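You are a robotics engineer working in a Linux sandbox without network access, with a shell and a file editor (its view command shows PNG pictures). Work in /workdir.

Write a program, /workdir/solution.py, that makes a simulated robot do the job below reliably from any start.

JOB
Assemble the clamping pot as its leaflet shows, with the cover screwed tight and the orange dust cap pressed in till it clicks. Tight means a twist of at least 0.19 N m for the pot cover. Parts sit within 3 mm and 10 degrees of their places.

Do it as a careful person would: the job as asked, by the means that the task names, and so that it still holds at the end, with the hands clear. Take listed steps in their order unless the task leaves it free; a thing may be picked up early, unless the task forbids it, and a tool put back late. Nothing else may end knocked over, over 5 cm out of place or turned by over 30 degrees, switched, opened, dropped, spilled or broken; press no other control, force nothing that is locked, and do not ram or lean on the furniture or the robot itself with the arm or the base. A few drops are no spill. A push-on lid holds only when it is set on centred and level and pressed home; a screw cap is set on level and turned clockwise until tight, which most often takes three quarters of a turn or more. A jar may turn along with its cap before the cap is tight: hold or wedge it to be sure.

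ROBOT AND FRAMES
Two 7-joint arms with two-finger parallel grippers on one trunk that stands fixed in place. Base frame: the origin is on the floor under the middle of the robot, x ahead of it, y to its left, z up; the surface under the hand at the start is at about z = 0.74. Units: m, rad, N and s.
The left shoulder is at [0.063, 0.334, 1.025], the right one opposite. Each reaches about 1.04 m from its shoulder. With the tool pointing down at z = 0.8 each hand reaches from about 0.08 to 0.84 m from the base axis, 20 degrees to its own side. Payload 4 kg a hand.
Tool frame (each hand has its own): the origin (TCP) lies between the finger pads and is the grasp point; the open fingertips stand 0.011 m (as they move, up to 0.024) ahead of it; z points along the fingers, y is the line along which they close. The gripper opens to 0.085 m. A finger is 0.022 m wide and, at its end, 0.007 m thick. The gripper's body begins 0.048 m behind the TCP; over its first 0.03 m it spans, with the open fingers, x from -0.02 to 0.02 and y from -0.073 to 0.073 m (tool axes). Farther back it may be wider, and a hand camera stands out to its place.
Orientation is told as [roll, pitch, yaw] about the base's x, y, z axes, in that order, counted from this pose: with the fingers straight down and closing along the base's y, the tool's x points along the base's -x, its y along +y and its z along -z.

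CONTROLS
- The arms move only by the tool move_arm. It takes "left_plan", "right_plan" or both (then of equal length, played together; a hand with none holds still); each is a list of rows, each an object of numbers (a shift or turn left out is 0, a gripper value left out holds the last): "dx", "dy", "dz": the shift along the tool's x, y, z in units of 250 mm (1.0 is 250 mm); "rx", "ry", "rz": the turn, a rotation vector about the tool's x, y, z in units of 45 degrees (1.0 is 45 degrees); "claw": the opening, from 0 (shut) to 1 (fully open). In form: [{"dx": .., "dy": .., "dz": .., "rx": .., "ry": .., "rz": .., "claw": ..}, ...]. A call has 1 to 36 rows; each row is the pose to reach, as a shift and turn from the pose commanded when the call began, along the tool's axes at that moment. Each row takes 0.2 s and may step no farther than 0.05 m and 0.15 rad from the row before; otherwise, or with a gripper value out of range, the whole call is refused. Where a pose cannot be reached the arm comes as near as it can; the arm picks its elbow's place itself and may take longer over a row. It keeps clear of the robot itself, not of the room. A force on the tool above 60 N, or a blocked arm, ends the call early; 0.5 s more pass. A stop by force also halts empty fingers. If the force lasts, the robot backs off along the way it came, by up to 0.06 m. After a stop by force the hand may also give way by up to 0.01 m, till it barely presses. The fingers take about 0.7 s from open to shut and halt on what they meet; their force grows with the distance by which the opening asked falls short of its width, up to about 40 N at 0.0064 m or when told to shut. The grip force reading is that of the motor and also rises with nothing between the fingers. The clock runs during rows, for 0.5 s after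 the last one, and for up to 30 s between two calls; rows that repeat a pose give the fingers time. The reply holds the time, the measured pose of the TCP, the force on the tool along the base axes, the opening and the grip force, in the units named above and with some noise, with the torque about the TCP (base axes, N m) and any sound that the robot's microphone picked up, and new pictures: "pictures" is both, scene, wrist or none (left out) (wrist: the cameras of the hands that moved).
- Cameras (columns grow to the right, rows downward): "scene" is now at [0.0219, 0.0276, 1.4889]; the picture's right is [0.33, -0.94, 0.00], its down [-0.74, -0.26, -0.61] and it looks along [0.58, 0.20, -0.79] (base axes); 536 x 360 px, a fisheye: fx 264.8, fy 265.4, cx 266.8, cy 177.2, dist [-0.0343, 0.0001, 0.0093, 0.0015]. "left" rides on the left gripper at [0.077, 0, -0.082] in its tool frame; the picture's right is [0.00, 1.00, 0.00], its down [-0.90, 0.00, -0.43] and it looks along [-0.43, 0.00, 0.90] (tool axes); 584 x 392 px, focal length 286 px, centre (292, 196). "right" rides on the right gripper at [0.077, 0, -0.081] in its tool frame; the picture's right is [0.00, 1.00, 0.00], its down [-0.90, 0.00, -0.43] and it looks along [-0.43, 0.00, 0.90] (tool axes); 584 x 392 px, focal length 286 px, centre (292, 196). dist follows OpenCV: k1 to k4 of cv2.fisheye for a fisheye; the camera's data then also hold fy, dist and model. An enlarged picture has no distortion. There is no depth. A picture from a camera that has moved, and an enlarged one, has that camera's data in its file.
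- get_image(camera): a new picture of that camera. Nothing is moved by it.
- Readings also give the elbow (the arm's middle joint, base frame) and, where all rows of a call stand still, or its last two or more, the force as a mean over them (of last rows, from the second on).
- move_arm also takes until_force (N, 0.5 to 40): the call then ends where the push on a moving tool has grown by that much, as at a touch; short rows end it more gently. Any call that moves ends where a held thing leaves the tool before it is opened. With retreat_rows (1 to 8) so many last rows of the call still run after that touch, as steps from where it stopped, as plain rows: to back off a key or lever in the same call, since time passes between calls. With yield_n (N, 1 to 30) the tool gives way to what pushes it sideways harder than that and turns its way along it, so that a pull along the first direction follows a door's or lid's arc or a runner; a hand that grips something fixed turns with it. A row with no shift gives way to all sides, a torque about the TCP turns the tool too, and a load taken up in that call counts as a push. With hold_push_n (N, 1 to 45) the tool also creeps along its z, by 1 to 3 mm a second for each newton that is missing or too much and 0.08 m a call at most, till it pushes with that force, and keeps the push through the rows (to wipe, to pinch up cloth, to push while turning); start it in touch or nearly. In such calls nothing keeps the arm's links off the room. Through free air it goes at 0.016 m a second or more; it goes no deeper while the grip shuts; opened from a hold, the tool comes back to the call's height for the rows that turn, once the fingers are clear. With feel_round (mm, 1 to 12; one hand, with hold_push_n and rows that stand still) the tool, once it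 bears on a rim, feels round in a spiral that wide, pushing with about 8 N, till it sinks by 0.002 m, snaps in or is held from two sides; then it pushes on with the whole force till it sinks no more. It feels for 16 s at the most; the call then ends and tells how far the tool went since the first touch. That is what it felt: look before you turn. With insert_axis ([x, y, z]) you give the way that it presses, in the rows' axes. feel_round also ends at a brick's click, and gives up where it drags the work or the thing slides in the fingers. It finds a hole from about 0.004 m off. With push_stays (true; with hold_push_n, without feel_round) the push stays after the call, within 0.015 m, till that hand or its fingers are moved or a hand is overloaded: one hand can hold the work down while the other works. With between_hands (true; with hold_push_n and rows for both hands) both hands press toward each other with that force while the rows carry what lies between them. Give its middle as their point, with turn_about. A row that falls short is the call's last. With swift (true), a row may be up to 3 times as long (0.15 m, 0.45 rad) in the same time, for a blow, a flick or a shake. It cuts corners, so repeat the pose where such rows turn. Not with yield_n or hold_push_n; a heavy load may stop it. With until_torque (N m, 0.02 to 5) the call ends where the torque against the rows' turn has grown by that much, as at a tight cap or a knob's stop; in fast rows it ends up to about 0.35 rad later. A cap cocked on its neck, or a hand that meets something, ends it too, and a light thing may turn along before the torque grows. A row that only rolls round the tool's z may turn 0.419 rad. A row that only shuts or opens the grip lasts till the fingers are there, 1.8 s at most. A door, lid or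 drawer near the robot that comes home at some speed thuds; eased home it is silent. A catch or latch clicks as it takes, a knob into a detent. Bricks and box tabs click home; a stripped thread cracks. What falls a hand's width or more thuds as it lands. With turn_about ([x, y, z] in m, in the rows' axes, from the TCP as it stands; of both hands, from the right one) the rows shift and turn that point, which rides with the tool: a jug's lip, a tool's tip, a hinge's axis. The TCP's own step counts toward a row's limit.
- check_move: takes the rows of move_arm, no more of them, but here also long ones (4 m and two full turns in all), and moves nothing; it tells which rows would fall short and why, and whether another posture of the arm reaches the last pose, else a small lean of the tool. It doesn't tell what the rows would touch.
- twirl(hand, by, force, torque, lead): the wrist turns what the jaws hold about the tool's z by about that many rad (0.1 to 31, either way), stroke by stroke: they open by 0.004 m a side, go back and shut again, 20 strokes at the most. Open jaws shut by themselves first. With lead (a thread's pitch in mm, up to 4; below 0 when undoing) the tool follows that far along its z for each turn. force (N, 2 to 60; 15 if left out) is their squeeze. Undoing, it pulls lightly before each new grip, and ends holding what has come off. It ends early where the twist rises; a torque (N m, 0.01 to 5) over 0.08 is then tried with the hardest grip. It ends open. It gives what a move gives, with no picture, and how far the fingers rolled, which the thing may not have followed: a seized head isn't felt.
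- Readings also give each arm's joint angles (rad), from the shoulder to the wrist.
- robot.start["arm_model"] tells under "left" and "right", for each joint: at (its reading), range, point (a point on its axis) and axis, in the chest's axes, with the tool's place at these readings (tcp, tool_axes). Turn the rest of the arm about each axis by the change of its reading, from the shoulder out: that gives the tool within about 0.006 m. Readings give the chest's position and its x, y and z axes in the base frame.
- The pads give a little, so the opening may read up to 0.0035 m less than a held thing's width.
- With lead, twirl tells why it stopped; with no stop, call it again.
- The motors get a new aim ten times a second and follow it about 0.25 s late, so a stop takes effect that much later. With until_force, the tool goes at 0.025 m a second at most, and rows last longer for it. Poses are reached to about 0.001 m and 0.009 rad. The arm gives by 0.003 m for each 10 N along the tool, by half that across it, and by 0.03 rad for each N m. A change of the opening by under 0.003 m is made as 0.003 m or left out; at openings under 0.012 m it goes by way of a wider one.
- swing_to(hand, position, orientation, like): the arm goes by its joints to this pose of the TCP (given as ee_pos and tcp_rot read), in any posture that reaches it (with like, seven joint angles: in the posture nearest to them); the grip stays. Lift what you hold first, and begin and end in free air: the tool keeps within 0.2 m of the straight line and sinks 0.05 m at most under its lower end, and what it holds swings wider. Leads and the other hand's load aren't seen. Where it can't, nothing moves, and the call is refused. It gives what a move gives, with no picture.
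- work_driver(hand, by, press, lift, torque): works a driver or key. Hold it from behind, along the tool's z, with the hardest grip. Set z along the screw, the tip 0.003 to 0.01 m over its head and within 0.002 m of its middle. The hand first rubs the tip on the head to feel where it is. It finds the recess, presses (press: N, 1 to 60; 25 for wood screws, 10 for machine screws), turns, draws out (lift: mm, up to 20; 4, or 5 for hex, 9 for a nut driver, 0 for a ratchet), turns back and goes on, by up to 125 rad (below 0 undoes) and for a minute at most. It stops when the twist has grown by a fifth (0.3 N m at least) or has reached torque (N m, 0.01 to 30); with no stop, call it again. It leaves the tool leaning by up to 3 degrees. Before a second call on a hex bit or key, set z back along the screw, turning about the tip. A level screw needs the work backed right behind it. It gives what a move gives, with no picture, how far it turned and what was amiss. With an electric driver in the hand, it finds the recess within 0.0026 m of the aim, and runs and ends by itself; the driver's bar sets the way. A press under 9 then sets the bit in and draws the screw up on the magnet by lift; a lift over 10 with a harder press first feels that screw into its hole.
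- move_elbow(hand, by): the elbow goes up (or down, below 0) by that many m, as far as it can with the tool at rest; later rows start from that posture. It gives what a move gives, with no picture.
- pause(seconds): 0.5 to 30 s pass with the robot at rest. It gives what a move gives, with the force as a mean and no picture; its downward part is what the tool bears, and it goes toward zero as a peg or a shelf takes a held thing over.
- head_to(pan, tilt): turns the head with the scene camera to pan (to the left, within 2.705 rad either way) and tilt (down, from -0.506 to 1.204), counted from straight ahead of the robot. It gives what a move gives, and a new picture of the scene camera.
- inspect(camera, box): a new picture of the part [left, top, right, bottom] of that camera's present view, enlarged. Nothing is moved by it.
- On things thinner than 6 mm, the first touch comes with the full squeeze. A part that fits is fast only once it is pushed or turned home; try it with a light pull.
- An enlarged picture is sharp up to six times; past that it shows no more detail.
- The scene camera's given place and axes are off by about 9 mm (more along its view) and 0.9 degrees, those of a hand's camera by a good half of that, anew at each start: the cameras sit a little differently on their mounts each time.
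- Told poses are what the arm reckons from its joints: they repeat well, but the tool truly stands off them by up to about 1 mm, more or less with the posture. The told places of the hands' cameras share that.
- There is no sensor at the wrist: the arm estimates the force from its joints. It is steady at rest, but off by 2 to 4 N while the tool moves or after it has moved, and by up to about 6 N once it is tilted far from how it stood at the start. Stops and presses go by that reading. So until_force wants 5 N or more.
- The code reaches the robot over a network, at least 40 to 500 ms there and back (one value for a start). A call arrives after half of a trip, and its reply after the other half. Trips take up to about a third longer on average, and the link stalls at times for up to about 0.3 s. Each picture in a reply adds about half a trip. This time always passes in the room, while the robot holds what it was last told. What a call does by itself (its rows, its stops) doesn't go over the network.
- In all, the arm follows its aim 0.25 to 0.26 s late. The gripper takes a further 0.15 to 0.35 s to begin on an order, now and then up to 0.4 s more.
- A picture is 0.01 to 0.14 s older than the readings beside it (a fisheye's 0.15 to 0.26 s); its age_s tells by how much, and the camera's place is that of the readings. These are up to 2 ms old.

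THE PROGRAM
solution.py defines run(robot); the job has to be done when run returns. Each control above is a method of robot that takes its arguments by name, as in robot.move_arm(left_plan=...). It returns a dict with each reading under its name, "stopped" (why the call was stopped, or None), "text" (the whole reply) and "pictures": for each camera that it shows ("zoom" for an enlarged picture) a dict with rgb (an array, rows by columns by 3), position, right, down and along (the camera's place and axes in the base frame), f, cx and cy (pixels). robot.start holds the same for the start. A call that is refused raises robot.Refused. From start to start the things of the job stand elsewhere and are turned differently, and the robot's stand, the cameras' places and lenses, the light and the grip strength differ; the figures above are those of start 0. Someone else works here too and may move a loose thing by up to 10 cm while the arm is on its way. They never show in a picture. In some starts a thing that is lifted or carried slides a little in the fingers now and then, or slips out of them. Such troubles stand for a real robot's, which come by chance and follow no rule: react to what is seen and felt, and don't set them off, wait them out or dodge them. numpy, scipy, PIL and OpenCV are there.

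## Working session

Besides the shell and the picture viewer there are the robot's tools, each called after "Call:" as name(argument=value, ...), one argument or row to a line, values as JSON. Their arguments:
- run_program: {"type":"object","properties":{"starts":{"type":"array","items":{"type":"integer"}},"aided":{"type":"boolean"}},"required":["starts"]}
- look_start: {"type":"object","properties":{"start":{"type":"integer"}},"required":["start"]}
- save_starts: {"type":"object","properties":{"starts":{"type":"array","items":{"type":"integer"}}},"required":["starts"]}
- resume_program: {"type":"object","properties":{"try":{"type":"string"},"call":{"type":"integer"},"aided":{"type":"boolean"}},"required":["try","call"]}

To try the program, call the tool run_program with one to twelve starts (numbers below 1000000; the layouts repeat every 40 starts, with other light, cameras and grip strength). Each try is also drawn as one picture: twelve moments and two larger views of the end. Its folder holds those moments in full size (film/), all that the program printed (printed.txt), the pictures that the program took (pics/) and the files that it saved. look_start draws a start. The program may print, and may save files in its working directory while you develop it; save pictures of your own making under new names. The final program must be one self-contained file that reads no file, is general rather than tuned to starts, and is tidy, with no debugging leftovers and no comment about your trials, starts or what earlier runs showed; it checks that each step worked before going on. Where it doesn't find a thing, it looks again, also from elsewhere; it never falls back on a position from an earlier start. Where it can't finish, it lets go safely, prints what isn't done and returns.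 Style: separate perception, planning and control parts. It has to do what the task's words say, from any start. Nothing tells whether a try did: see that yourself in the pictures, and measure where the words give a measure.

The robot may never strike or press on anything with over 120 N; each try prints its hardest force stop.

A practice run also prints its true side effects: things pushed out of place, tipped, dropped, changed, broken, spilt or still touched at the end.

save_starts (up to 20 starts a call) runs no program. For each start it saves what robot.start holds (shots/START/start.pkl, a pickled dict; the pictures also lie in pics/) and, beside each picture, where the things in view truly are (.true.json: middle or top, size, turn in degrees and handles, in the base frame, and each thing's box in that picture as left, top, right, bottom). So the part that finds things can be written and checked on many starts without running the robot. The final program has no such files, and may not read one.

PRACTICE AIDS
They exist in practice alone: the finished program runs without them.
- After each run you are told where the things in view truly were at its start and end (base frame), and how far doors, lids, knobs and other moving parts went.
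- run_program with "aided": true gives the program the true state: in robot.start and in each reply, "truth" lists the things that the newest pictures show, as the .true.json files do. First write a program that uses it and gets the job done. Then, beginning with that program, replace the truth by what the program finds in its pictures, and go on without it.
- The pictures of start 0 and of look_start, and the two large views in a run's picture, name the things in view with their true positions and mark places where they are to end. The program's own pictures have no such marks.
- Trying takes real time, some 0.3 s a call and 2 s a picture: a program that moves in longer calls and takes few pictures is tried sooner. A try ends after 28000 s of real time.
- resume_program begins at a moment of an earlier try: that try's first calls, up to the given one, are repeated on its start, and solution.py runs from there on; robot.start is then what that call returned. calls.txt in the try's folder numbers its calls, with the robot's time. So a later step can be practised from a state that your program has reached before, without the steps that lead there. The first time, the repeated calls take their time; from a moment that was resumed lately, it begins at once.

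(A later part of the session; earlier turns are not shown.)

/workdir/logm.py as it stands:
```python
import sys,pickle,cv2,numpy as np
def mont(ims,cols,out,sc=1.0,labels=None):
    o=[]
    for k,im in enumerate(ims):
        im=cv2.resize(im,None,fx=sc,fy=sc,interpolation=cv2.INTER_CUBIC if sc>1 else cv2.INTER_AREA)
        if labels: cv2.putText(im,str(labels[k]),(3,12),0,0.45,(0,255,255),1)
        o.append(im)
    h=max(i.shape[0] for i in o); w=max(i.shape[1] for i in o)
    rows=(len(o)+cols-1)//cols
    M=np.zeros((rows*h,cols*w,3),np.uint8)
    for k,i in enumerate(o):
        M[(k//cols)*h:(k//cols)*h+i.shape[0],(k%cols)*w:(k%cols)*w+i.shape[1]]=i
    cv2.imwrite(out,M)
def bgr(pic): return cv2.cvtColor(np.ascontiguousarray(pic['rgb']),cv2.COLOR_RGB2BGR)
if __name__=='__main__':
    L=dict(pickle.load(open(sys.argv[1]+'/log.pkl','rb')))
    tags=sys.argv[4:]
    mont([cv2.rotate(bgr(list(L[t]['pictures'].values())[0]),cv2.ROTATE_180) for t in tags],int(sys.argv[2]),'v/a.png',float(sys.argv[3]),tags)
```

View /workdir/v/a.png

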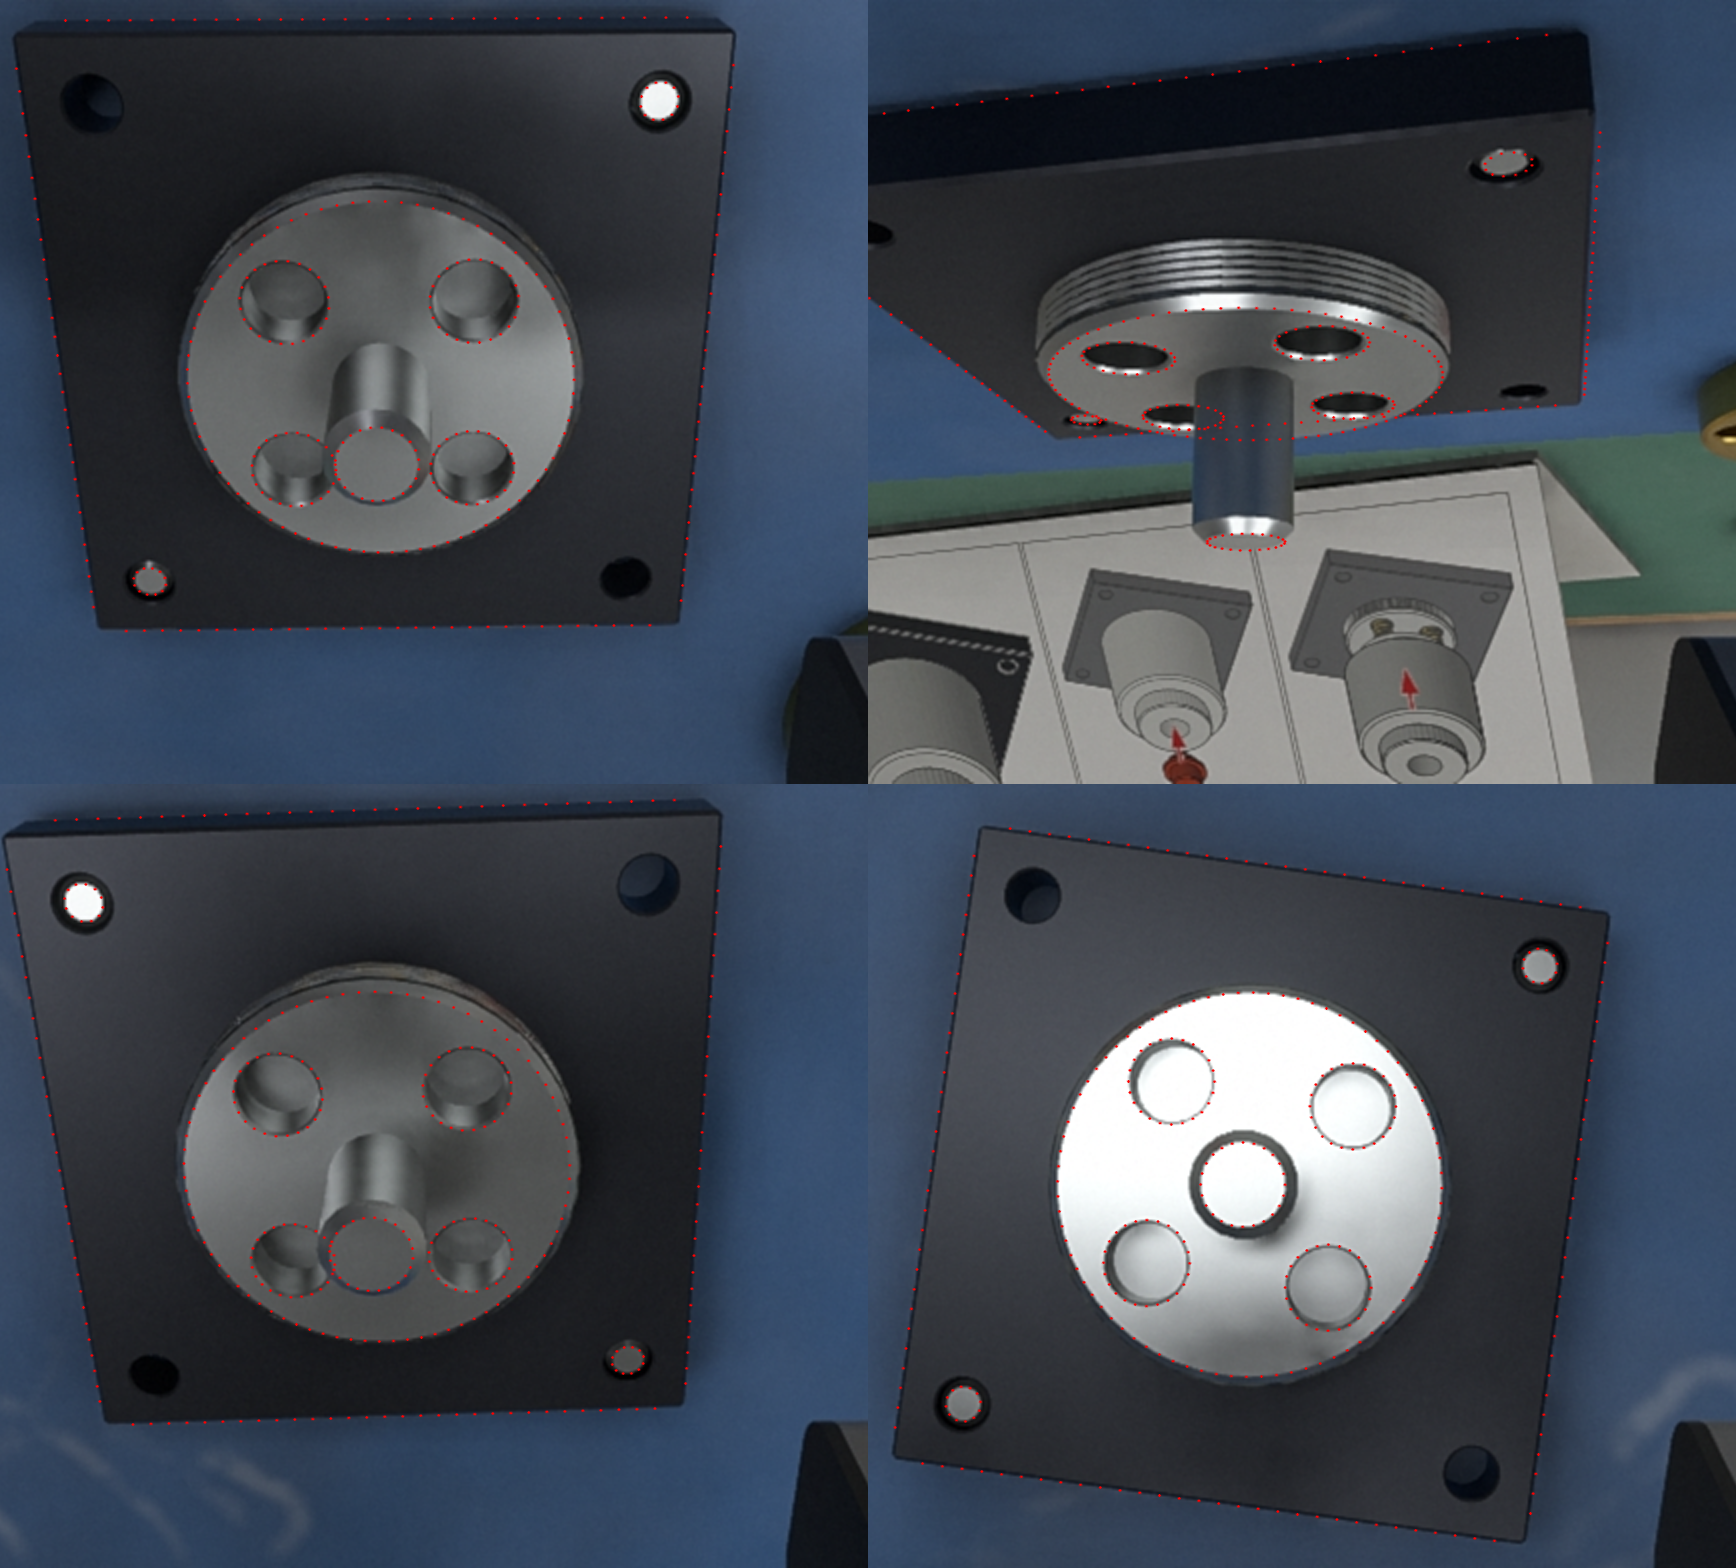

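```bash
cd /workdir; cat > lib2.py <<'EOF'
import numpy as np, cv2, pickle, time
from scipy.spatial.transform import Rotation as Rot
DOWN = np.diag([-1.,1.,-1.]); UP=np.array([0,0,1.])
def turn(v): return cv2.Rodrigues(np.array(v,float))[0]
def wrap(a): return (a+np.pi)%(2*np.pi)-np.pi
def rot_of(rpy): return Rot.from_euler('xyz', rpy).as_matrix() @ DOWN
def att(yaw,pitch=0.): return turn([0,0,yaw])@turn([0,pitch,0])@DOWN
def split(R):
    a=np.cross(-UP,R[:,2]); s=np.linalg.norm(a)
    lean=a/max(s,1e-9)*np.arctan2(s,-R[2,2]); M=turn(-lean)@R@DOWN
    return lean,np.arctan2(M[1,0],M[0,0])
def tip(w): return 0.011+0.05715*(np.cos(np.arcsin((w/2-0.0055)/0.05715))-0.762)
LOG=[]
def rec(tag,o):
    LOG.append((tag,o)); return o
def dump(): pickle.dump(LOG,open('log.pkl','wb'))
class Arm:
    def __init__(s, robot, hand):
        s.r=robot; s.h=hand; s.o=robot.start; s.sign=1 if hand=='right' else -1
        s.sh=np.array([0.06,-0.33*s.sign,1.025]); s.sync(robot.start)
        s.mp=np.array([.077,0,-.082]); s.mR=np.array([[0,1,0],[-.9026,0,-.4305],[-.4305,0,.9026]]).T; s.f=286
    def sync(s,o):
        s.o=o; s.p=s.pos; s.R=s.rot
    @property
    def pos(s): return np.array(s.o[s.h+'_ee_pos'])
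    @property
    def rot(s): return rot_of(s.o[s.h+'_tcp_rot'])
    def az(s,p,R):
        w=p-0.31*R[:,2]-s.sh; return np.arctan2(w[1],w[0])
    def say(s,tag):
        o=s.o;h=s.h
        print(f"{tag} {h[0]} {o[h+'_ee_pos']} {o[h+'_tcp_rot']} F{o[h+'_ft_force']} T{o[h+'_ft_torque']} w{o[h+'_width']} g{o[h+'_grip_force']} q{o[h+'_joint angles']}", (o['stopped'] or '')[:60], [k+':'+str(v) for k,v in o.items() if 'sound' in k or 'hear' in k])
    def go(s,p,R=None,w=None,step=0.04,hold=0,tag=None,**kw):
        R=s.R if R is None else R; p=np.array(p,float)
        l0,y0=split(s.R); l1,y1=split(R)
        q7=s.sign*s.o[s.h+'_joint angles'][6]
        t0=q7+wrap(y0-s.az(s.p,s.R)-np.pi-q7); t1=wrap(y1-s.az(p,R)-np.pi)
        dy=t1-t0+s.az(p,R)-s.az(s.p,s.R)
        if abs(wrap(y1-y0))<0.05: dy=wrap(y1-y0)
        n=int(max(1,np.ceil(np.linalg.norm(p-s.p)/step),np.ceil((abs(dy)+np.linalg.norm(l1-l0))/0.14)))
        poses=[(s.p+(p-s.p)*k,turn(l0+(l1-l0)*k)@att(y0+dy*k)) for k in np.arange(1,n+1)/n]
        poses+=[poses[-1]]*hold
        m=20 if abs(dy)+np.linalg.norm(l1-l0)>2.8 else 36
        for i in range(0,len(poses),m):
            rows=[]
            for P,Q in poses[i:i+m]:
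                a=s.R.T@(P-s.p)/0.25; b=Rot.from_matrix(s.R.T@Q).as_rotvec()/(np.pi/4)
                row=dict(zip(['dx','dy','dz','rx','ry','rz'],map(float,np.r_[a,b])))
                if w is not None: row['claw']=float(np.clip(w/0.085,0,1))
                rows.append(row)
            s.o=s.r.move_arm(**{s.h+'_plan':rows},**kw); s.p,s.R=P,Q
            if s.o['stopped']:
                s.p=s.pos; break
            if np.linalg.norm(s.pos-P)>0.004 and 'hold_push_n' not in kw:
                print('SHORT',s.pos-P,s.o['text'][-300:]); s.sync(s.o); break
        if tag: s.say(tag)
        return s.o
    def settle(s,p,tol=0.0003):
        for i in range(5):
            e=np.array(p)-s.pos
            if np.linalg.norm(e[:2])<tol: break
            s.go(s.p+e)
        return i
    def grip(s,w,tag=None): return s.go(s.p,w=w,hold=0,tag=tag)
    def zoom(s,P,k,tag):
        C=s.R@s.mR; c=s.p+s.R@s.mp
        d=C.T@(np.array(P)-c); u=292+s.f*d[0]/d[2]; v=196+s.f*d[1]/d[2]
        w,h=292/k,196/k
        u=np.clip(u,w,584-w); v=np.clip(v,h,392-h)
        o=s.r.inspect(camera=s.h,box=[int(u-w),int(v-h),int(u+w),int(v+h)]); o['reading']=s.o
        return rec(tag,o)
    def view(s,P,dist,R,**kw):
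        C=R@s.mR; c=np.array(P)-C[:,2]*dist
        return s.go(c-R@s.mp,R,**kw)
def truth(o,name): return [(t['centre'],t['tilt'],t['yaw']) for t in o.get('truth',[]) if t['name']==name]
EOF
cat lib2.py > solution.py; cat >> solution.py <<'EOF'
def move(A,name,src,ztip,wgrip,wopen,Rs,dst,dztip,Rd,zc=0.83,k=4):
    A.go([A.p[0],A.p[1],max(A.p[2],zc+0.03)])
    A.go([src[0],src[1],zc+0.03],Rs,w=wopen); z=ztip+tip(wgrip)
    A.go([src[0],src[1],z+0.015],step=0.02); A.settle([src[0],src[1],z+0.015])
    A.go([src[0],src[1],z],step=0.003,until_force=8,tag=name+' down')
    A.grip(0,tag=name+' grip'); off=A.pos[:2]-src
    A.go([src[0],src[1],zc+0.03],step=0.02,tag=name+' lifted'); A.zoom(A.p+[0,0,-0.028],k,name+'_hand')
    A.go([dst[0],dst[1],zc+0.03],Rd); z=dztip+tip(wgrip)
    A.go([dst[0],dst[1],z+0.022],step=0.02); n=A.settle([dst[0],dst[1],z+0.022]); A.say(f'{name} above {n}')
    A.zoom(A.p+[0,0,-0.035],k*.75,name+'_above')
    A.go([dst[0],dst[1],z-0.003],step=0.001,until_force=6,tag=name+' placed')
def leave(A,name,wopen,true):
    A.grip(wopen,tag=name+' open'); A.go(A.p+[0,0,0.05],step=0.01)
    o=A.zoom([.65,.02,.785],2.5,name+'_done'); print(truth(o,true))
def run(robot):
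    rec('start',robot.start)
    R=Arm(robot,'right'); L=Arm(robot,'left'); B=np.array([.65,.02])
    R.go([0.42,-0.42,1.0],att(-1.6))
    pi=np.pi
    for i,(src,d) in enumerate(zip([(0.501,0.261),(0.666,0.214),(0.74,0.195),(0.723,0.244)],[(1,-1),(1,1),(-1,1),(-1,-1)])):
        yaw=np.arctan2(-d[1],-d[0]); 
        if i==0: yaw=3*pi/4
        if i==1: yaw=-3*pi/4
        if i==2: yaw=3*pi/4
        if i==3: yaw=-3*pi/4
        move(L,f'spring{i}',np.array(src),0.7615,0.012,0.02,att(pi if i!=2 else -2.5),B+0.015*np.array(d),0.7755,att(yaw),zc=0.81)
        leave(L,f'spring{i}',0.018,'die spring')
    move(L,'piston',np.array([.58,.169]),0.750,0.056,0.068,att(pi/2+.3),B,0.786,att(pi-.3),k=2.2); leave(L,'piston',0.066,'pot piston')
    move(L,'cage',np.array([.736,.13]),0.751,0.057,0.066,att(-2.4),B,0.797,att(pi-.3),k=2.2); leave(L,'cage',0.066,'ball cage')
    L.view([.65,.02,.8],0.17,att(pi-.3,0.3)); L.zoom([.65,.02,.8],3,'cage_top')
    dump()
EOF
```

```text
(no output)
```

Call:
run_program(
  starts=[0],
  aided=true,
)

```text
start 0: the program ran to its end; ended at 165 s after 127 calls; force stops 0; side effects: none; picture: runs/006_start0/film.png
truly, at the start (base frame, m): die spring middle [0.501, 0.261, 0.759], turned -99.0 degrees; die spring middle [0.666, 0.214, 0.759], turned -38.0 degrees; die spring middle [0.74, 0.195, 0.759], turned -88.0 degrees; die spring middle [0.723, 0.244, 0.759], turned -19.0 degrees; pot piston middle [0.58, 0.169, 0.756], turned 136.0 degrees; ball cage middle [0.736, 0.13, 0.753], turned 54.0 degrees; steel ball middle [0.672, 0.334, 0.754], turned -143.0 degrees; steel ball middle [0.792, 0.302, 0.746], turned 29.0 degrees; steel ball middle [0.547, 0.278, 0.754], turned 48.0 degrees; pot cover middle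 [0.633, -0.203, 0.783], turned -130.0 degrees; dust cap middle [0.518, -0.163, 0.759], turned 125.0 degrees; pot kit board middle [0.62, 0.02, 0.75], turned -90.0 degrees; clamping pot base middle [0.65, 0.02, 0.772], turned -90.0 degrees; sliding jaw middle [0.71, 0.528, 0.751], turned 92.0 degrees; fixed jaw middle [0.71, 0.592, 0.751], turned 92.0 degrees
truly, at the end (base frame, m): die spring middle [0.665, 0.005, 0.772], turned -145.0 degrees; die spring middle [0.666, 0.035, 0.772], turned 6.0 degrees; pot piston middle [0.65, 0.02, 0.791], turned -168.0 degrees; ball cage middle [0.736, 0.13, 0.753], turned 54.0 degrees; steel ball middle [0.672, 0.334, 0.754], turned -143.0 degrees; steel ball middle [0.792, 0.302, 0.746], turned 29.0 degrees; steel ball middle [0.547, 0.278, 0.754], turned 48.0 degrees; pot cover middle [0.633, -0.203, 0.783], turned -130.0 degrees; dust cap middle [0.518, -0.163, 0.759], turned 125.0 degrees; clamping pot base middle [0.65, 0.02, 0.772], turned -90.0 degrees; pot kit board middle [0.62, 0.02, 0.75], turned -90.0 degrees; leaflet middle [0.937, -0.121, 0.873], turned -78.0 degrees; towel middle [0.896, 0.245, 0.759], its own corners [[0.879, 0.236, 0.741], [0.837, 0.161, 0.752], [0.946, 0.16, 0.741], [0.981, 0.363, 0.741]], 25% lying open
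0 q[0.236, 0.867, -0.108, 1.482, 0.113, 0.799, 0.888]  []
piston grip l [0.5791, 0.1689, 0.7698] [0.0, 0.001, 1.867] F[-0.4, -1.7, 0.5] T[0.21, -0.15, -0.03] w0.0561 g39.4 q[0.236, 0.866, -0.108, 1.484, 0.113, 0.798, 0.888]  []
piston lifted l [0.579, 0.1693, 0.8606] [0.0, 0.001, 1.867] F[-0.1, -0.3, -2.2] T[-0.1, -0.12, -0.11] w0.0561 g38.9 q[0.223, 0.731, -0.131, 1.415, 0.101, 1.002, 0.897]  []
piston above 4 l [0.6497, 0.0199, 0.8273] [0.002, 0.0, 2.838] F[0.3, -0.3, 0.3] T[-0.21, -0.06, -0.13] w0.0561 g38.5 q[0.518, 1.056, 0.106, 0.82, -0.099, 1.269, -0.131]  []
piston placed l [0.6498, 0.0198, 0.8051] [0.002, 0.002, 2.838] F[-2.2, -1.3, 3.8] T[0.2, -0.38, -0.01] w0.0561 g39.8 q[0.531, 1.079, 0.138, 0.848, -0.131, 1.22, -0.117]  []
piston open l [0.6487, 0.0194, 0.8029] [0.002, 0.0, 2.838] F[-0.7, -1.6, 0.2] T[0.08, -0.25, -0.08] w0.0663 g0.0 q[0.532, 1.079, 0.138, 0.855, -0.131, 1.213, -0.117]  []
[([0.65, 0.02, 0.791], 0, -168.0)]
cage down l [0.7359, 0.1299, 0.7776] [-0.002, 0.0, -2.4] F[-0.6, -0.5, 2.9] T[-0.05, 0.07, -0.06] w0.0663 g0.7 q[0.354, 1.25, 0.288, 0.557, -0.279, 1.358, -0.941] stopped in row 5 (left hand): the force on the tool changed  []
SHORT [0.0012 0.0001 0.0056] ngles: [-0.169, 0.197, 0.099, 1.794, -0.024, 1.15, 1.824]
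right_elbow: [0.141, -0.3492, 1.4369]
left joints allow a turn about the tool's z of: [4.189, -2.269]
chest position: [-0.0003, -0.0, 1.0248]
chest axes: [[1.0, 0.0, 0.0002], [0.0, 1.0, 0.0], [-0.0002, 0.0, 1.0]]
head pan, tilt: [0.34, 0.911]
cage grip l [0.7371, 0.13, 0.7832] [0.003, 0.009, -2.398] F[-1.8, -0.9, 5.7] T[0.19, -0.04, -0.09] w0.0 g30.1 q[0.358, 1.237, 0.291, 0.567, -0.276, 1.351, -0.942]  []
cage lifted l [0.7347, 0.13, 0.8215] [0.002, 0.003, -2.4] F[-0.5, -1.0, -0.5] T[0.0, -0.12, -0.16] w0.0 g30.4 q[0.353, 1.199, 0.29, 0.531, -0.271, 1.429, -0.949] stopped in row 3 (left hand): the held thing left the tool;  []
cage above 0 l [0.6498, 0.0202, 0.8392] [0.001, -0.002, 2.838] F[-0.6, 0.2, 2.8] T[-0.14, -0.23, -0.16] w0.0 g30.6 q[0.518, 1.045, 0.108, 0.808, -0.099, 1.293, -0.133]  []
cage placed l [0.6502, 0.0198, 0.8245] [0.001, 0.0, 2.838] F[-0.7, -0.5, 3.7] T[0.01, -0.19, -0.11] w0.0 g30.1 q[0.518, 1.059, 0.106, 0.824, -0.099, 1.262, -0.133] stopped in row 21 (left hand): the force on the tool changed []
cage open l [0.6499, 0.0202, 0.8247] [0.001, 0.0, 2.838] F[0.7, -1.3, 2.2] T[0.07, -0.11, -0.15] w0.066 g0.0 q[0.518, 1.058, 0.106, 0.827, -0.098, 1.26, -0.131]  []
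[([0.736, 0.13, 0.753], 0, 54.0)]
```

```bash
cd /workdir; sed 's/ q\[.*\] / /' runs/006_start0/printed.txt | cut -c1-260;  python3 logm.py runs/006_start0 4 0.75 spring0_hand spring0_above spring0_done spring3_above spring3_done piston_hand piston_above piston_done cage_hand cage_above cage_done cage_top
```

```text
spring0 down l [0.5004, 0.2613, 0.786] [-0.002, 0.003, -3.138] F[1.3, -1.0, 0.7] T[-0.13, 0.02, -0.12] w0.0205 g0.1  []
spring0 grip l [0.5009, 0.2613, 0.7863] [-0.002, 0.003, -3.138] F[1.7, -1.2, 1.5] T[-0.08, 0.1, -0.09] w0.0121 g39.9  []
spring0 lifted l [0.5009, 0.2611, 0.8402] [-0.002, 0.003, -3.138] F[0.8, -0.2, -2.1] T[-0.18, 0.06, -0.08] w0.0121 g40.0  []
spring0 above 0 l [0.6651, 0.0048, 0.8225] [0.003, 0.0, 2.358] F[0.2, -0.2, 0.7] T[-0.06, -0.08, -0.13] w0.0115 g39.5  []
spring0 placed l [0.6652, 0.0052, 0.7991] [0.001, 0.0, 2.358] F[0.4, 0.3, 5.4] T[0.0, 0.1, -0.12] w0.0115 g39.9  []
spring0 open l [0.6643, 0.0048, 0.7972] [0.001, 0.0, 2.358] F[0.4, -0.9, 1.1] T[0.06, -0.04, -0.14] w0.0183 g0.1  []
[([0.665, 0.005, 0.772], 0, -145.0), ([0.666, 0.214, 0.759], 0, -38.0), ([0.74, 0.195, 0.759], 0, -88.0), ([0.723, 0.244, 0.759], 0, -19.0)]
spring1 down l [0.6658, 0.2142, 0.786] [-0.002, -0.002, 3.14] F[0.6, -1.3, 3.3] T[0.09, 0.08, -0.24] w0.0183 g0.2  []
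spring1 grip l [0.6658, 0.2143, 0.7859] [-0.002, -0.002, 3.14] F[0.6, -1.3, 3.3] T[0.09, 0.09, -0.24] w0.0121 g39.8  []
spring1 lifted l [0.6662, 0.2141, 0.8401] [-0.002, -0.002, 3.142] F[0.0, -1.5, -0.9] T[0.1, -0.19, -0.23] w0.0121 g39.6  []
spring1 above 4 l [0.6653, 0.0344, 0.8222] [0.0, 0.0, -2.361] F[-0.6, -0.9, -0.6] T[-0.07, -0.21, -0.11] w0.0121 g40.0  []
spring1 placed l [0.6655, 0.0349, 0.7987] [0.0, 0.0, -2.361] F[0.4, -1.1, 2.6] T[0.02, 0.09, -0.12] w0.0121 g40.0 stopped in row 26 (left hand): the force on the tool changed []
spring1 open l [0.6655, 0.035, 0.7987] [0.0, 0.0, -2.361] F[0.4, -1.1, 2.2] T[0.02, 0.09, -0.11] w0.0183 g0.1  []
[([0.665, 0.005, 0.772], 0, -145.0), ([0.666, 0.035, 0.772], 0, 6.0), ([0.74, 0.195, 0.759], 0, -88.0), ([0.723, 0.244, 0.759], 0, -19.0)]
spring2 down l [0.7395, 0.1945, 0.7858] [-0.003, 0.002, -2.503] F[-0.5, -0.8, 2.9] T[-0.08, -0.21, -0.24] w0.0183 g0.1  []
spring2 grip l [0.7396, 0.1944, 0.7863] [-0.003, 0.002, -2.503] F[-0.5, -0.8, 3.2] T[-0.09, -0.2, -0.24] w0.0121 g40.0  []
spring2 lifted l [0.7395, 0.1955, 0.8404] [-0.003, 0.002, -2.503] F[-0.4, -0.5, -0.3] T[-0.02, -0.09, -0.12] w0.0121 g39.8  []
spring2 above 4 l [0.6352, 0.0354, 0.822] [0.002, 0.0, 2.354] F[-0.3, -0.7, -0.5] T[0.11, -0.15, -0.14] w0.0121 g39.7  []
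spring2 placed l [0.6347, 0.0351, 0.7992] [0.002, 0.0, 2.354] F[-0.3, 0.4, 4.8] T[0.03, 0.04, -0.09] w0.0121 g39.3  []
spring2 open l [0.6348, 0.0348, 0.7972] [0.002, 0.0, 2.354] F[-0.1, -1.4, 0.1] T[0.09, -0.13, -0.14] w0.0183 g0.1  []
[([0.665, 0.005, 0.772], 0, -145.0), ([0.666, 0.035, 0.772], 0, 6.0), ([0.635, 0.034, 0.772], 0, -170.0), ([0.723, 0.244, 0.759], 0, -19.0)]
spring3 down l [0.7224, 0.2441, 0.7861] [0.002, 0.0, 3.138] F[-0.3, -0.9, 3.3] T[-0.02, -0.14, -0.21] w0.0183 g0.1  []
spring3 grip l [0.7224, 0.244, 0.7864] [0.002, 0.0, 3.138] F[-0.2, -1.1, 3.6] T[-0.02, -0.14, -0.21] w0.0115 g39.4  []
spring3 lifted l [0.7225, 0.2441, 0.8396] [0.002, 0.0, 3.138] F[-0.4, 0.0, 1.4] T[-0.18, -0.09, -0.08] w0.0115 g39.7  []
spring3 above 4 l [0.6348, 0.0051, 0.8217] [0.002, -0.002, -2.362] F[-1.6, -2.3, 0.9] T[0.21, -0.39, -0.2] w0.0115 g39.9  []
spring3 placed l [0.6345, 0.0051, 0.7992] [0.004, -0.002, -2.359] F[-1.0, -0.9, 5.7] T[0.21, -0.19, -0.05] w0.0115 g40.4  []
spring3 open l [0.6345, 0.0048, 0.7974] [0.004, -0.002, -2.359] F[-0.3, -1.1, 2.7] T[0.11, -0.21, 0.0] w0.0183 g0.0  []
[([0.665, 0.005, 0.772], 0, -145.0), ([0.666, 0.035, 0.772], 0, 6.0), ([0.635, 0.034, 0.772], 0, -170.0), ([0.635, 0.005, 0.772], 0, 26.0)]
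piston down l [0.5794, 0.1689, 0.7696] [0.0, 0.001, 1.867] F[0.2, -1.7, 0.5] T[0.17, 0.0, -0.04] w0.0679 g0.0  []
piston grip l [0.5791, 0.1689, 0.7698] [0.0, 0.001, 1.867] F[-0.4, -1.7, 0.5] T[0.21, -0.15, -0.03] w0.0561 g39.4  []
piston lifted l [0.579, 0.1693, 0.8606] [0.0, 0.001, 1.867] F[-0.1, -0.3, -2.2] T[-0.1, -0.12, -0.11] w0.0561 g38.9  []
piston above 4 l [0.6497, 0.0199, 0.8273] [0.002, 0.0, 2.838] F[0.3, -0.3, 0.3] T[-0.21, -0.06, -0.13] w0.0561 g38.5  []
piston placed l [0.6498, 0.0198, 0.8051] [0.002, 0.002, 2.838] F[-2.2, -1.3, 3.8] T[0.2, -0.38, -0.01] w0.0561 g39.8  []
piston open l [0.6487, 0.0194, 0.8029] [0.002, 0.0, 2.838] F[-0.7, -1.6, 0.2] T[0.08, -0.25, -0.08] w0.0663 g0.0  []
[([0.65, 0.02, 0.791], 0, -168.0)]
cage down l [0.7359, 0.1299, 0.7776] [-0.002, 0.0, -2.4] F[-0.6, -0.5, 2.9] T[-0.05, 0.07, -0.06] w0.0663 g0.7 stopped in row 5 (left hand): the force on the tool changed  []
SHORT [0.0012 0.0001 0.0056] ngles: [-0.169, 0.197, 0.099, 1.794, -0.024, 1.15, 1.824]
right_elbow: [0.141, -0.3492, 1.4369]
left joints allow a turn about the tool's z of: [4.189, -2.269]
chest position: [-0.0003, -0.0, 1.0248]
chest axes: [[1.0, 0.0, 0.0002], [0.0, 1.0, 0.0], [-0.0002, 0.0, 1.0]]
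head pan, tilt: [0.34, 0.911]
cage grip l [0.7371, 0.13, 0.7832] [0.003, 0.009, -2.398] F[-1.8, -0.9, 5.7] T[0.19, -0.04, -0.09] w0.0 g30.1  []
cage lifted l [0.7347, 0.13, 0.8215] [0.002, 0.003, -2.4] F[-0.5, -1.0, -0.5] T[0.0, -0.12, -0.16] w0.0 g30.4 stopped in row 3 (left hand): the held thing left the tool;  []
cage above 0 l [0.6498, 0.0202, 0.8392] [0.001, -0.002, 2.838] F[-0.6, 0.2, 2.8] T[-0.14, -0.23, -0.16] w0.0 g30.6  []
cage placed l [0.6502, 0.0198, 0.8245] [0.001, 0.0, 2.838] F[-0.7, -0.5, 3.7] T[0.01, -0.19, -0.11] w0.0 g30.1 stopped in row 21 (left hand): the force on the tool changed []
cage open l [0.6499, 0.0202, 0.8247] [0.001, 0.0, 2.838] F[0.7, -1.3, 2.2] T[0.07, -0.11, -0.15] w0.066 g0.0  []
[([0.736, 0.13, 0.753], 0, 54.0)]
```

View /workdir/v/a.png

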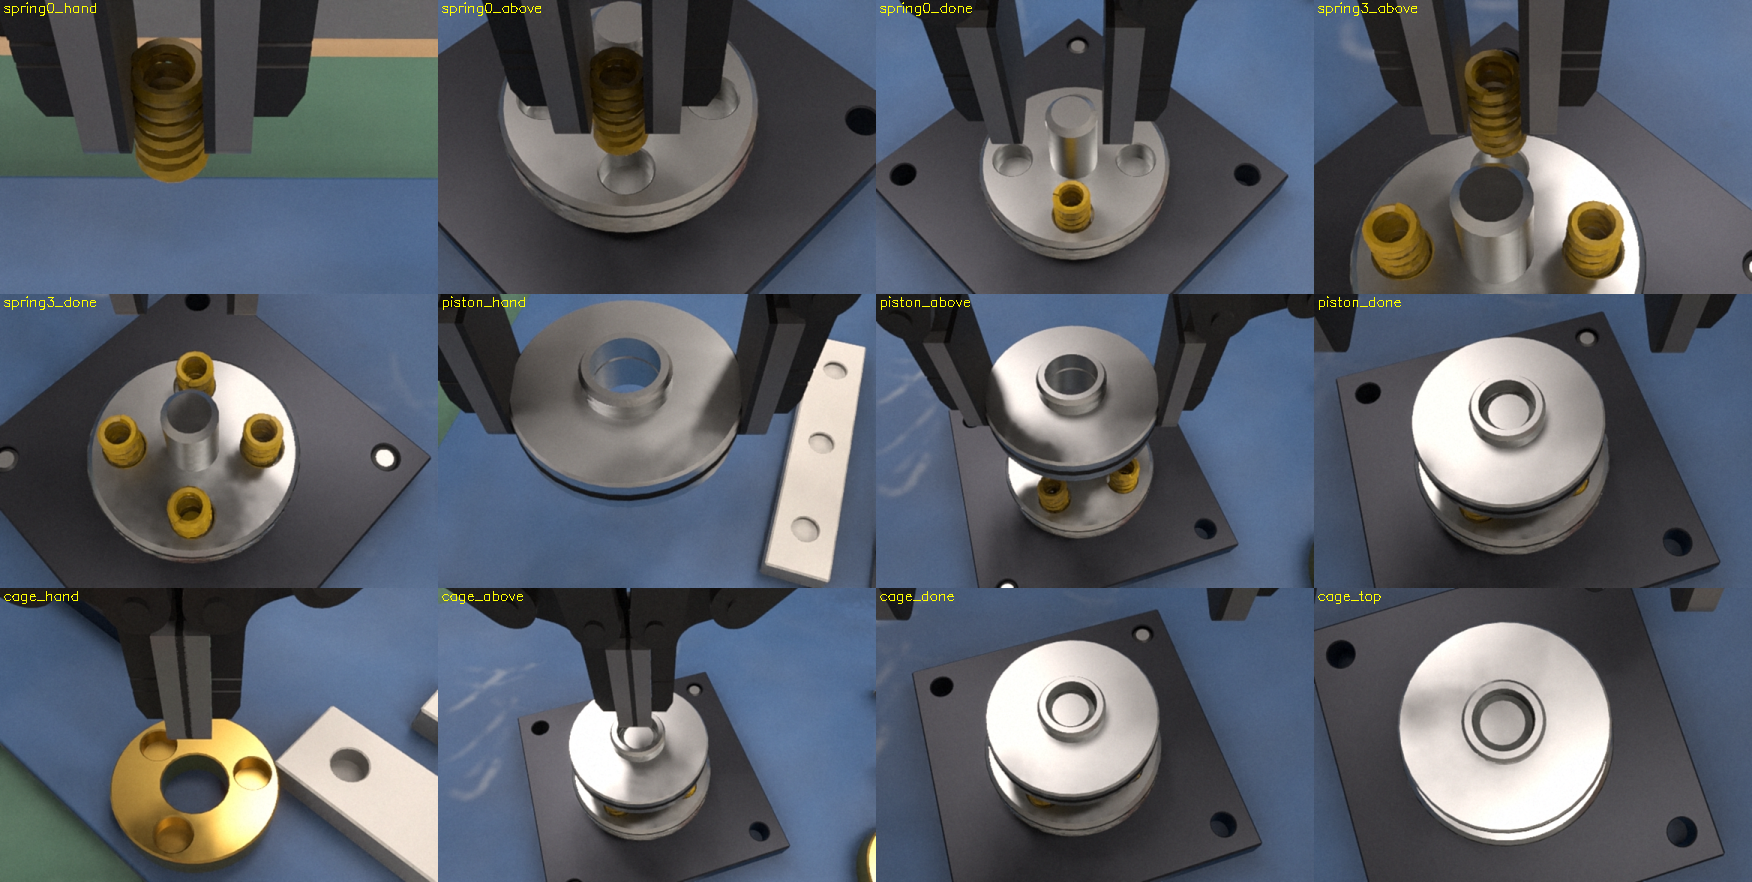

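```bash
cd /workdir; sed -n '98,112p' runs/006_start0/calls.txt | tr '\n' ';'; python3 - <<'EOF'
s=open('solution.py').read()
s=s[:s.index('def run(robot)')]
s+='''def run(robot):
    R=Arm(robot,'right'); L=Arm(robot,'left'); B=np.array([.65,.02]); pi=np.pi
    move(L,'cage',np.array([.736,.13]),0.751,0.057,0.066,att(2.62),B,0.797,att(2.2),k=2.2); leave(L,'cage',0.066,'ball cage')
    L.view([.65,.02,.8],0.17,att(pi-.3,0.3)); L.zoom([.65,.02,.8],3,'cage_top')
    for i,(src,a,yaw) in enumerate([((0.672,0.334),0,pi),((0.547,0.278),2*pi/3,2*pi/3)]):
        move(L,f'ball{i}',np.array(src),0.751,0.012,0.022,att(pi),B+0.02*np.array([np.cos(a),np.sin(a)]),0.806,att(yaw)); leave(L,f'ball{i}',0.018,'steel ball')
    Rl=att(pi,0.3); c=np.array([0.792,0.302,0.746]); d=Rl[:,2]*0.0235
    L.go([0.7,0.25,0.88],Rl,w=0.022); L.go(c-d+[0,0,0.03]); L.go(c-d,step=0.003,until_force=8,tag='b2 down'); L.grip(0,tag='b2 grip'); L.go(c-d+[0,0,0.11],step=0.02,tag='b2 lift'); L.zoom(c+[0,0,.11],5,'ball2_hand')
    c=np.array([0.64,0.0027,0.809]); Rl=att(-2*pi/3); d=Rl[:,2]*0.0235
    L.go(c-d+[0,0,0.03],Rl); L.settle(c-d+[0,0,0.03]); L.go(c-d-[0,0,0.006],step=0.001,until_force=6,tag='b2 placed'); leave(L,'ball2',0.018,'steel ball')
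    L.go([0.45,0.4,1.0],att(pi))
    move(R,'cover',np.array([.633,-.203]),0.806,0.05,0.066,att(-2.6),B,0.830,att(-2.6),zc=0.90,k=2)
    o=R.go(R.p+[0,0,-0.02],step=0.001,until_force=6,tag='cover lower')
    R.zoom([.65,.02,.8],2,'cover_on')
    dump()
'''
open('solution.py','w').write(s)
EOF
```

```text
98 127.5 s move_arm;99 128.3 s move_arm;100 129.1 s move_arm;101 129.9 s move_arm;102 130.7 s move_arm;103 131.5 s move_arm;104 131.6 s inspect;105 137.2 s move_arm;106 138.4 s move_arm;107 140.2 s move_arm;108 140.3 s inspect;109 141.2 s move_arm;110 143.4 s move_arm;111 144.8 s move_arm;112 145.6 s move_arm;
```

Call:
resume_program(
  try="006_start0",
  call=107,
  aided=true,
)

```text
start 0: the program ran to its end; ended at 282 s after 98 calls; force stops 0; side effects: cp cover is still touched; picture: runs/007_start0/film.png
truly, at the start (base frame, m): die spring middle [0.501, 0.261, 0.759], turned -99.0 degrees; die spring middle [0.666, 0.214, 0.759], turned -38.0 degrees; die spring middle [0.74, 0.195, 0.759], turned -88.0 degrees; die spring middle [0.723, 0.244, 0.759], turned -19.0 degrees; pot piston middle [0.58, 0.169, 0.756], turned 136.0 degrees; ball cage middle [0.736, 0.13, 0.753], turned 54.0 degrees; steel ball middle [0.672, 0.334, 0.754], turned -143.0 degrees; steel ball middle [0.792, 0.302, 0.746], turned 29.0 degrees; steel ball middle [0.547, 0.278, 0.754], turned 48.0 degrees; pot cover middle [0.633, -0.203, 0.783], turned -130.0 degrees; dust cap middle [0.518, -0.163, 0.759], turned 125.0 degrees; pot kit board middle [0.62, 0.02, 0.75], turned -90.0 degrees; clamping pot base middle [0.65, 0.02, 0.772], turned -90.0 degrees; sliding jaw middle [0.71, 0.528, 0.751], turned 92.0 degrees; fixed jaw middle [0.71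, 0.592, 0.751], turned 92.0 degrees
truly, at the end (base frame, m): die spring middle [0.665, 0.005, 0.772], turned -145.0 degrees; die spring middle [0.665, 0.035, 0.772], turned 6.0 degrees; pot piston middle [0.65, 0.02, 0.791], turned -168.0 degrees; ball cage middle [0.651, 0.019, 0.799], turned 30.0 degrees; steel ball middle [0.672, 0.334, 0.754], turned -143.0 degrees; steel ball middle [0.64, 0.002, 0.804], turned 88.0 degrees; steel ball middle [0.64, 0.037, 0.804], turned -14.0 degrees; pot cover middle [0.65, 0.02, 0.8], turned -130.0 degrees; dust cap middle [0.518, -0.163, 0.759], turned 125.0 degrees; clamping pot base middle [0.65, 0.02, 0.772], turned -90.0 degrees; pot kit board middle [0.62, 0.02, 0.75], turned -90.0 degrees; leaflet middle [0.937, -0.121, 0.873], turned -78.0 degrees; towel middle [0.896, 0.245, 0.759], its own corners [[0.879, 0.236, 0.741], [0.837, 0.161, 0.752], [0.946, 0.16, 0.741], [0.981, 0.363, 0.741]], 25% lying open; sliding jaw middle [0.71, 0.528, 0.751], turned 92.0 degrees; fixed jaw middle [0.71, 0.592, 0.751], turned 92.0 degrees; clamping knob middle [0.797, 0.508, 0.758], turned -90.0 degrees
.044, 1.265, 0.555]  []
ball1 placed l [0.6407, 0.0368, 0.8294] [0.0, 0.0, 2.098] F[-3.2, -0.5, 6.2] T[-0.03, -0.46, -0.19] w0.0121 g39.8 q[0.445, 1.012, -0.051, 0.916, 0.045, 1.215, 0.555]  []
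ball1 open l [0.6405, 0.0368, 0.8294] [0.002, -0.002, 2.098] F[-1.5, -1.3, 1.7] T[-0.03, -0.41, -0.2] w0.0183 g0.1 q[0.447, 1.012, -0.051, 0.915, 0.045, 1.216, 0.555]  []
[([0.672, 0.334, 0.754], 0, -143.0), ([0.792, 0.302, 0.746], 0, 29.0), ([0.64, 0.037, 0.804], 67, -15.0)]
b2 down l [0.7851, 0.3021, 0.7677] [-0.002, 0.299, -3.14] F[-0.2, -0.2, 0.8] T[-0.14, -0.15, -0.09] w0.0223 g0.0 q[0.103, 1.063, 0.136, 1.068, -0.154, 0.721, 0.045]  []
b2 grip l [0.7851, 0.3021, 0.7677] [-0.002, 0.299, -3.14] F[-0.2, -0.3, 1.0] T[-0.12, -0.14, -0.08] w0.0121 g39.3 q[0.103, 1.063, 0.136, 1.07, -0.154, 0.719, 0.045]  []
b2 lift l [0.7855, 0.3027, 0.8769] [-0.004, 0.297, -3.14] F[0.4, 0.2, 0.2] T[-0.11, -0.14, -0.11] w0.0121 g40.0 q[0.105, 0.932, 0.15, 0.972, -0.133, 0.948, 0.026]  []
b2 placed l [0.641, 0.0021, 0.8295] [-0.001, 0.002, -2.089] F[-2.3, 0.9, 6.9] T[-0.18, -0.36, 0.0] w0.0121 g40.3 q[0.644, 1.072, 0.386, 0.817, -0.347, 1.306, -1.407]  []
ball2 open l [0.6408, 0.0023, 0.8295] [-0.005, 0.0, -2.091] F[-0.4, 0.2, 1.0] T[-0.23, -0.33, -0.03] w0.0183 g0.1 q[0.642, 1.073, 0.384, 0.813, -0.347, 1.309, -1.407]  []
[([0.672, 0.334, 0.754], 0, -143.0), ([0.64, 0.002, 0.804], 4, 88.0), ([0.64, 0.037, 0.804], 68, -15.0)]
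cover down r [0.6326, -0.2028, 0.8268] [0.0, -0.002, -2.601] F[-0.5, 1.0, 1.5] T[-0.11, -0.03, 0.01] w0.0663 g0.1 q[0.337, 0.864, 0.236, 1.264, -0.206, 1.04, 0.464]  []
cover grip r [0.6328, -0.2031, 0.8271] [0.0, -0.002, -2.601] F[-1.8, 0.7, 1.8] T[-0.04, -0.14, 0.02] w0.0521 g38.9 q[0.337, 0.862, 0.236, 1.264, -0.206, 1.04, 0.466]  []
cover lifted r [0.6325, -0.2032, 0.9301] [0.0, -0.002, -2.601] F[-1.2, 1.3, -0.9] T[-0.11, -0.12, -0.12] w0.0521 g39.6 q[0.333, 0.752, 0.243, 1.129, -0.171, 1.281, 0.435]  []
cover above 0 r [0.6501, 0.0202, 0.8737] [0.0, 0.0, -2.6] F[0.1, 1.1, -1.1] T[-0.07, 0.09, -0.05] w0.0521 g39.6 q[0.6, 1.094, 0.257, 0.595, -0.229, 1.47, 0.086]  []
cover placed r [0.6487, 0.0204, 0.8478] [0.0, -0.002, -2.6] F[-1.0, 0.4, -2.0] T[-0.02, -0.08, -0.03] w0.0521 g39.6 q[0.604, 1.108, 0.251, 0.649, -0.227, 1.405, 0.091]  []
cover lower r [0.6499, 0.0201, 0.8438] [0.0, -0.002, -2.6] F[-0.2, 1.4, -2.0] T[-0.41, -0.6, 0.0] w0.0521 g40.0 q[0.604, 1.112, 0.25, 0.651, -0.227, 1.396, 0.093] stopped in row 10 (right hand): the force on the tool change []
```

```bash
cd /workdir; D=$(ls -d runs/* | tail -1); echo $D; sed 's/ q\[.*\] / /' $D/printed.txt | cut -c1-200 | head -30; tail -3 $D/calls.txt;  python3 logm.py $D 4 0.75 cage_hand cage_above cage_top ball0_hand ball0_above ball1_done ball2_hand ball2_done cover_hand cover_above cover_on
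```

```text
runs/007_start0
cage down l [0.7355, 0.1308, 0.7708] [0.0, -0.005, 2.627] F[-1.3, -1.8, 0.5] T[0.01, -0.28, -0.11] w0.0663 g0.1  []
cage grip l [0.7355, 0.1304, 0.771] [0.002, -0.004, 2.62] F[-0.6, -1.7, 0.6] T[-0.03, -0.21, -0.04] w0.058 g38.7  []
cage lifted l [0.7349, 0.1303, 0.8592] [0.002, -0.005, 2.62] F[-1.7, -1.4, -2.0] T[0.08, -0.37, -0.11] w0.058 g39.3  []
cage above 3 l [0.65, 0.02, 0.839] [-0.002, -0.002, 2.203] F[-0.3, -0.5, -1.0] T[-0.14, -0.21, -0.06] w0.058 g39.0  []
cage placed l [0.6496, 0.0202, 0.817] [0.0, -0.004, 2.203] F[-0.5, -1.9, 1.8] T[0.05, -0.29, -0.14] w0.058 g38.6 stopped in row 26 (left hand): the force on the tool changed []
cage open l [0.6497, 0.0202, 0.8172] [-0.002, -0.002, 2.203] F[-0.9, -1.9, 3.2] T[0.03, -0.33, -0.16] w0.066 g0.1  []
[([0.651, 0.019, 0.799], 0, 30.0)]
ball0 down l [0.6718, 0.3341, 0.7843] [-0.002, -0.001, -3.14] F[-2.0, -1.7, 0.5] T[0.07, -0.38, -0.13] w0.0223 g0.0 stopped in row 5 (left hand): the force on the tool changed  []
ball0 grip l [0.6718, 0.3341, 0.7842] [-0.002, -0.001, -3.14] F[-1.7, -1.7, -0.7] T[0.04, -0.42, -0.16] w0.0 g28.9  []
ball0 lifted l [0.6724, 0.3339, 0.8596] [-0.002, -0.001, -3.14] F[-1.2, -0.6, 1.1] T[0.0, -0.28, -0.19] w0.0 g29.3  []
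ball0 above 4 l [0.6697, 0.0207, 0.8525] [-0.002, -0.001, -3.14] F[0.1, -1.7, 1.6] T[0.01, 0.01, -0.19] w0.0 g29.3  []
ball0 placed l [0.6711, 0.0195, 0.8293] [-0.002, 0.0, -3.14] F[-1.8, -0.4, 4.1] T[0.02, -0.24, -0.16] w0.0 g30.0  []
ball0 open l [0.6715, 0.0194, 0.8293] [0.0, 0.0, -3.14] F[-1.3, -0.9, 5.7] T[-0.09, -0.22, -0.13] w0.0177 g0.0  []
[([0.672, 0.334, 0.754], 0, -143.0), ([0.792, 0.302, 0.746], 0, 29.0), ([0.547, 0.278, 0.754], 67, 48.0)]
ball1 down l [0.5474, 0.2782, 0.7751] [-0.002, -0.002, -3.14] F[-0.1, -3.6, 0.0] T[0.37, -0.07, -0.09] w0.022 g0.1  []
ball1 grip l [0.5473, 0.2783, 0.7752] [-0.002, -0.002, -3.14] F[-0.1, -3.6, 0.0] T[0.36, -0.07, -0.09] w0.0121 g39.4  []
ball1 lifted l [0.5473, 0.2776, 0.8602] [-0.002, 0.0, -3.14] F[1.2, -2.5, 1.0] T[0.16, 0.08, -0.11] w0.0121 g39.7  []
ball1 above 4 l [0.6401, 0.0363, 0.853] [0.0, 0.0, 2.098] F[0.1, -0.3, 1.6] T[-0.21, -0.17, -0.03] w0.0121 g39.8  []
ball1 placed l [0.6407, 0.0368, 0.8294] [0.0, 0.0, 2.098] F[-3.2, -0.5, 6.2] T[-0.03, -0.46, -0.19] w0.0121 g39.8  []
ball1 open l [0.6405, 0.0368, 0.8294] [0.002, -0.002, 2.098] F[-1.5, -1.3, 1.7] T[-0.03, -0.41, -0.2] w0.0183 g0.1  []
[([0.672, 0.334, 0.754], 0, -143.0), ([0.792, 0.302, 0.746], 0, 29.0), ([0.64, 0.037, 0.804], 67, -15.0)]
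b2 down l [0.7851, 0.3021, 0.7677] [-0.002, 0.299, -3.14] F[-0.2, -0.2, 0.8] T[-0.14, -0.15, -0.09] w0.0223 g0.0  []
b2 grip l [0.7851, 0.3021, 0.7677] [-0.002, 0.299, -3.14] F[-0.2, -0.3, 1.0] T[-0.12, -0.14, -0.08] w0.0121 g39.3  []
b2 lift l [0.7855, 0.3027, 0.8769] [-0.004, 0.297, -3.14] F[0.4, 0.2, 0.2] T[-0.11, -0.14, -0.11] w0.0121 g40.0  []
b2 placed l [0.641, 0.0021, 0.8295] [-0.001, 0.002, -2.089] F[-2.3, 0.9, 6.9] T[-0.18, -0.36, 0.0] w0.0121 g40.3  []
ball2 open l [0.6408, 0.0023, 0.8295] [-0.005, 0.0, -2.091] F[-0.4, 0.2, 1.0] T[-0.23, -0.33, -0.03] w0.0183 g0.1  []
[([0.672, 0.334, 0.754], 0, -143.0), ([0.64, 0.002, 0.804], 4, 88.0), ([0.64, 0.037, 0.804], 68, -15.0)]
cover down r [0.6326, -0.2028, 0.8268] [0.0, -0.002, -2.601] F[-0.5, 1.0, 1.5] T[-0.11, -0.03, 0.01] w0.0663 g0.1  []
cover grip r [0.6328, -0.2031, 0.8271] [0.0, -0.002, -2.601] F[-1.8, 0.7, 1.8] T[-0.04, -0.14, 0.02] w0.0521 g38.9  []
cover lifted r [0.6325, -0.2032, 0.9301] [0.0, -0.002, -2.601] F[-1.2, 1.3, -0.9] T[-0.11, -0.12, -0.12] w0.0521 g39.6  []
203 279.0 s move_arm
204 281.7 s move_arm
205 281.8 s inspect
```

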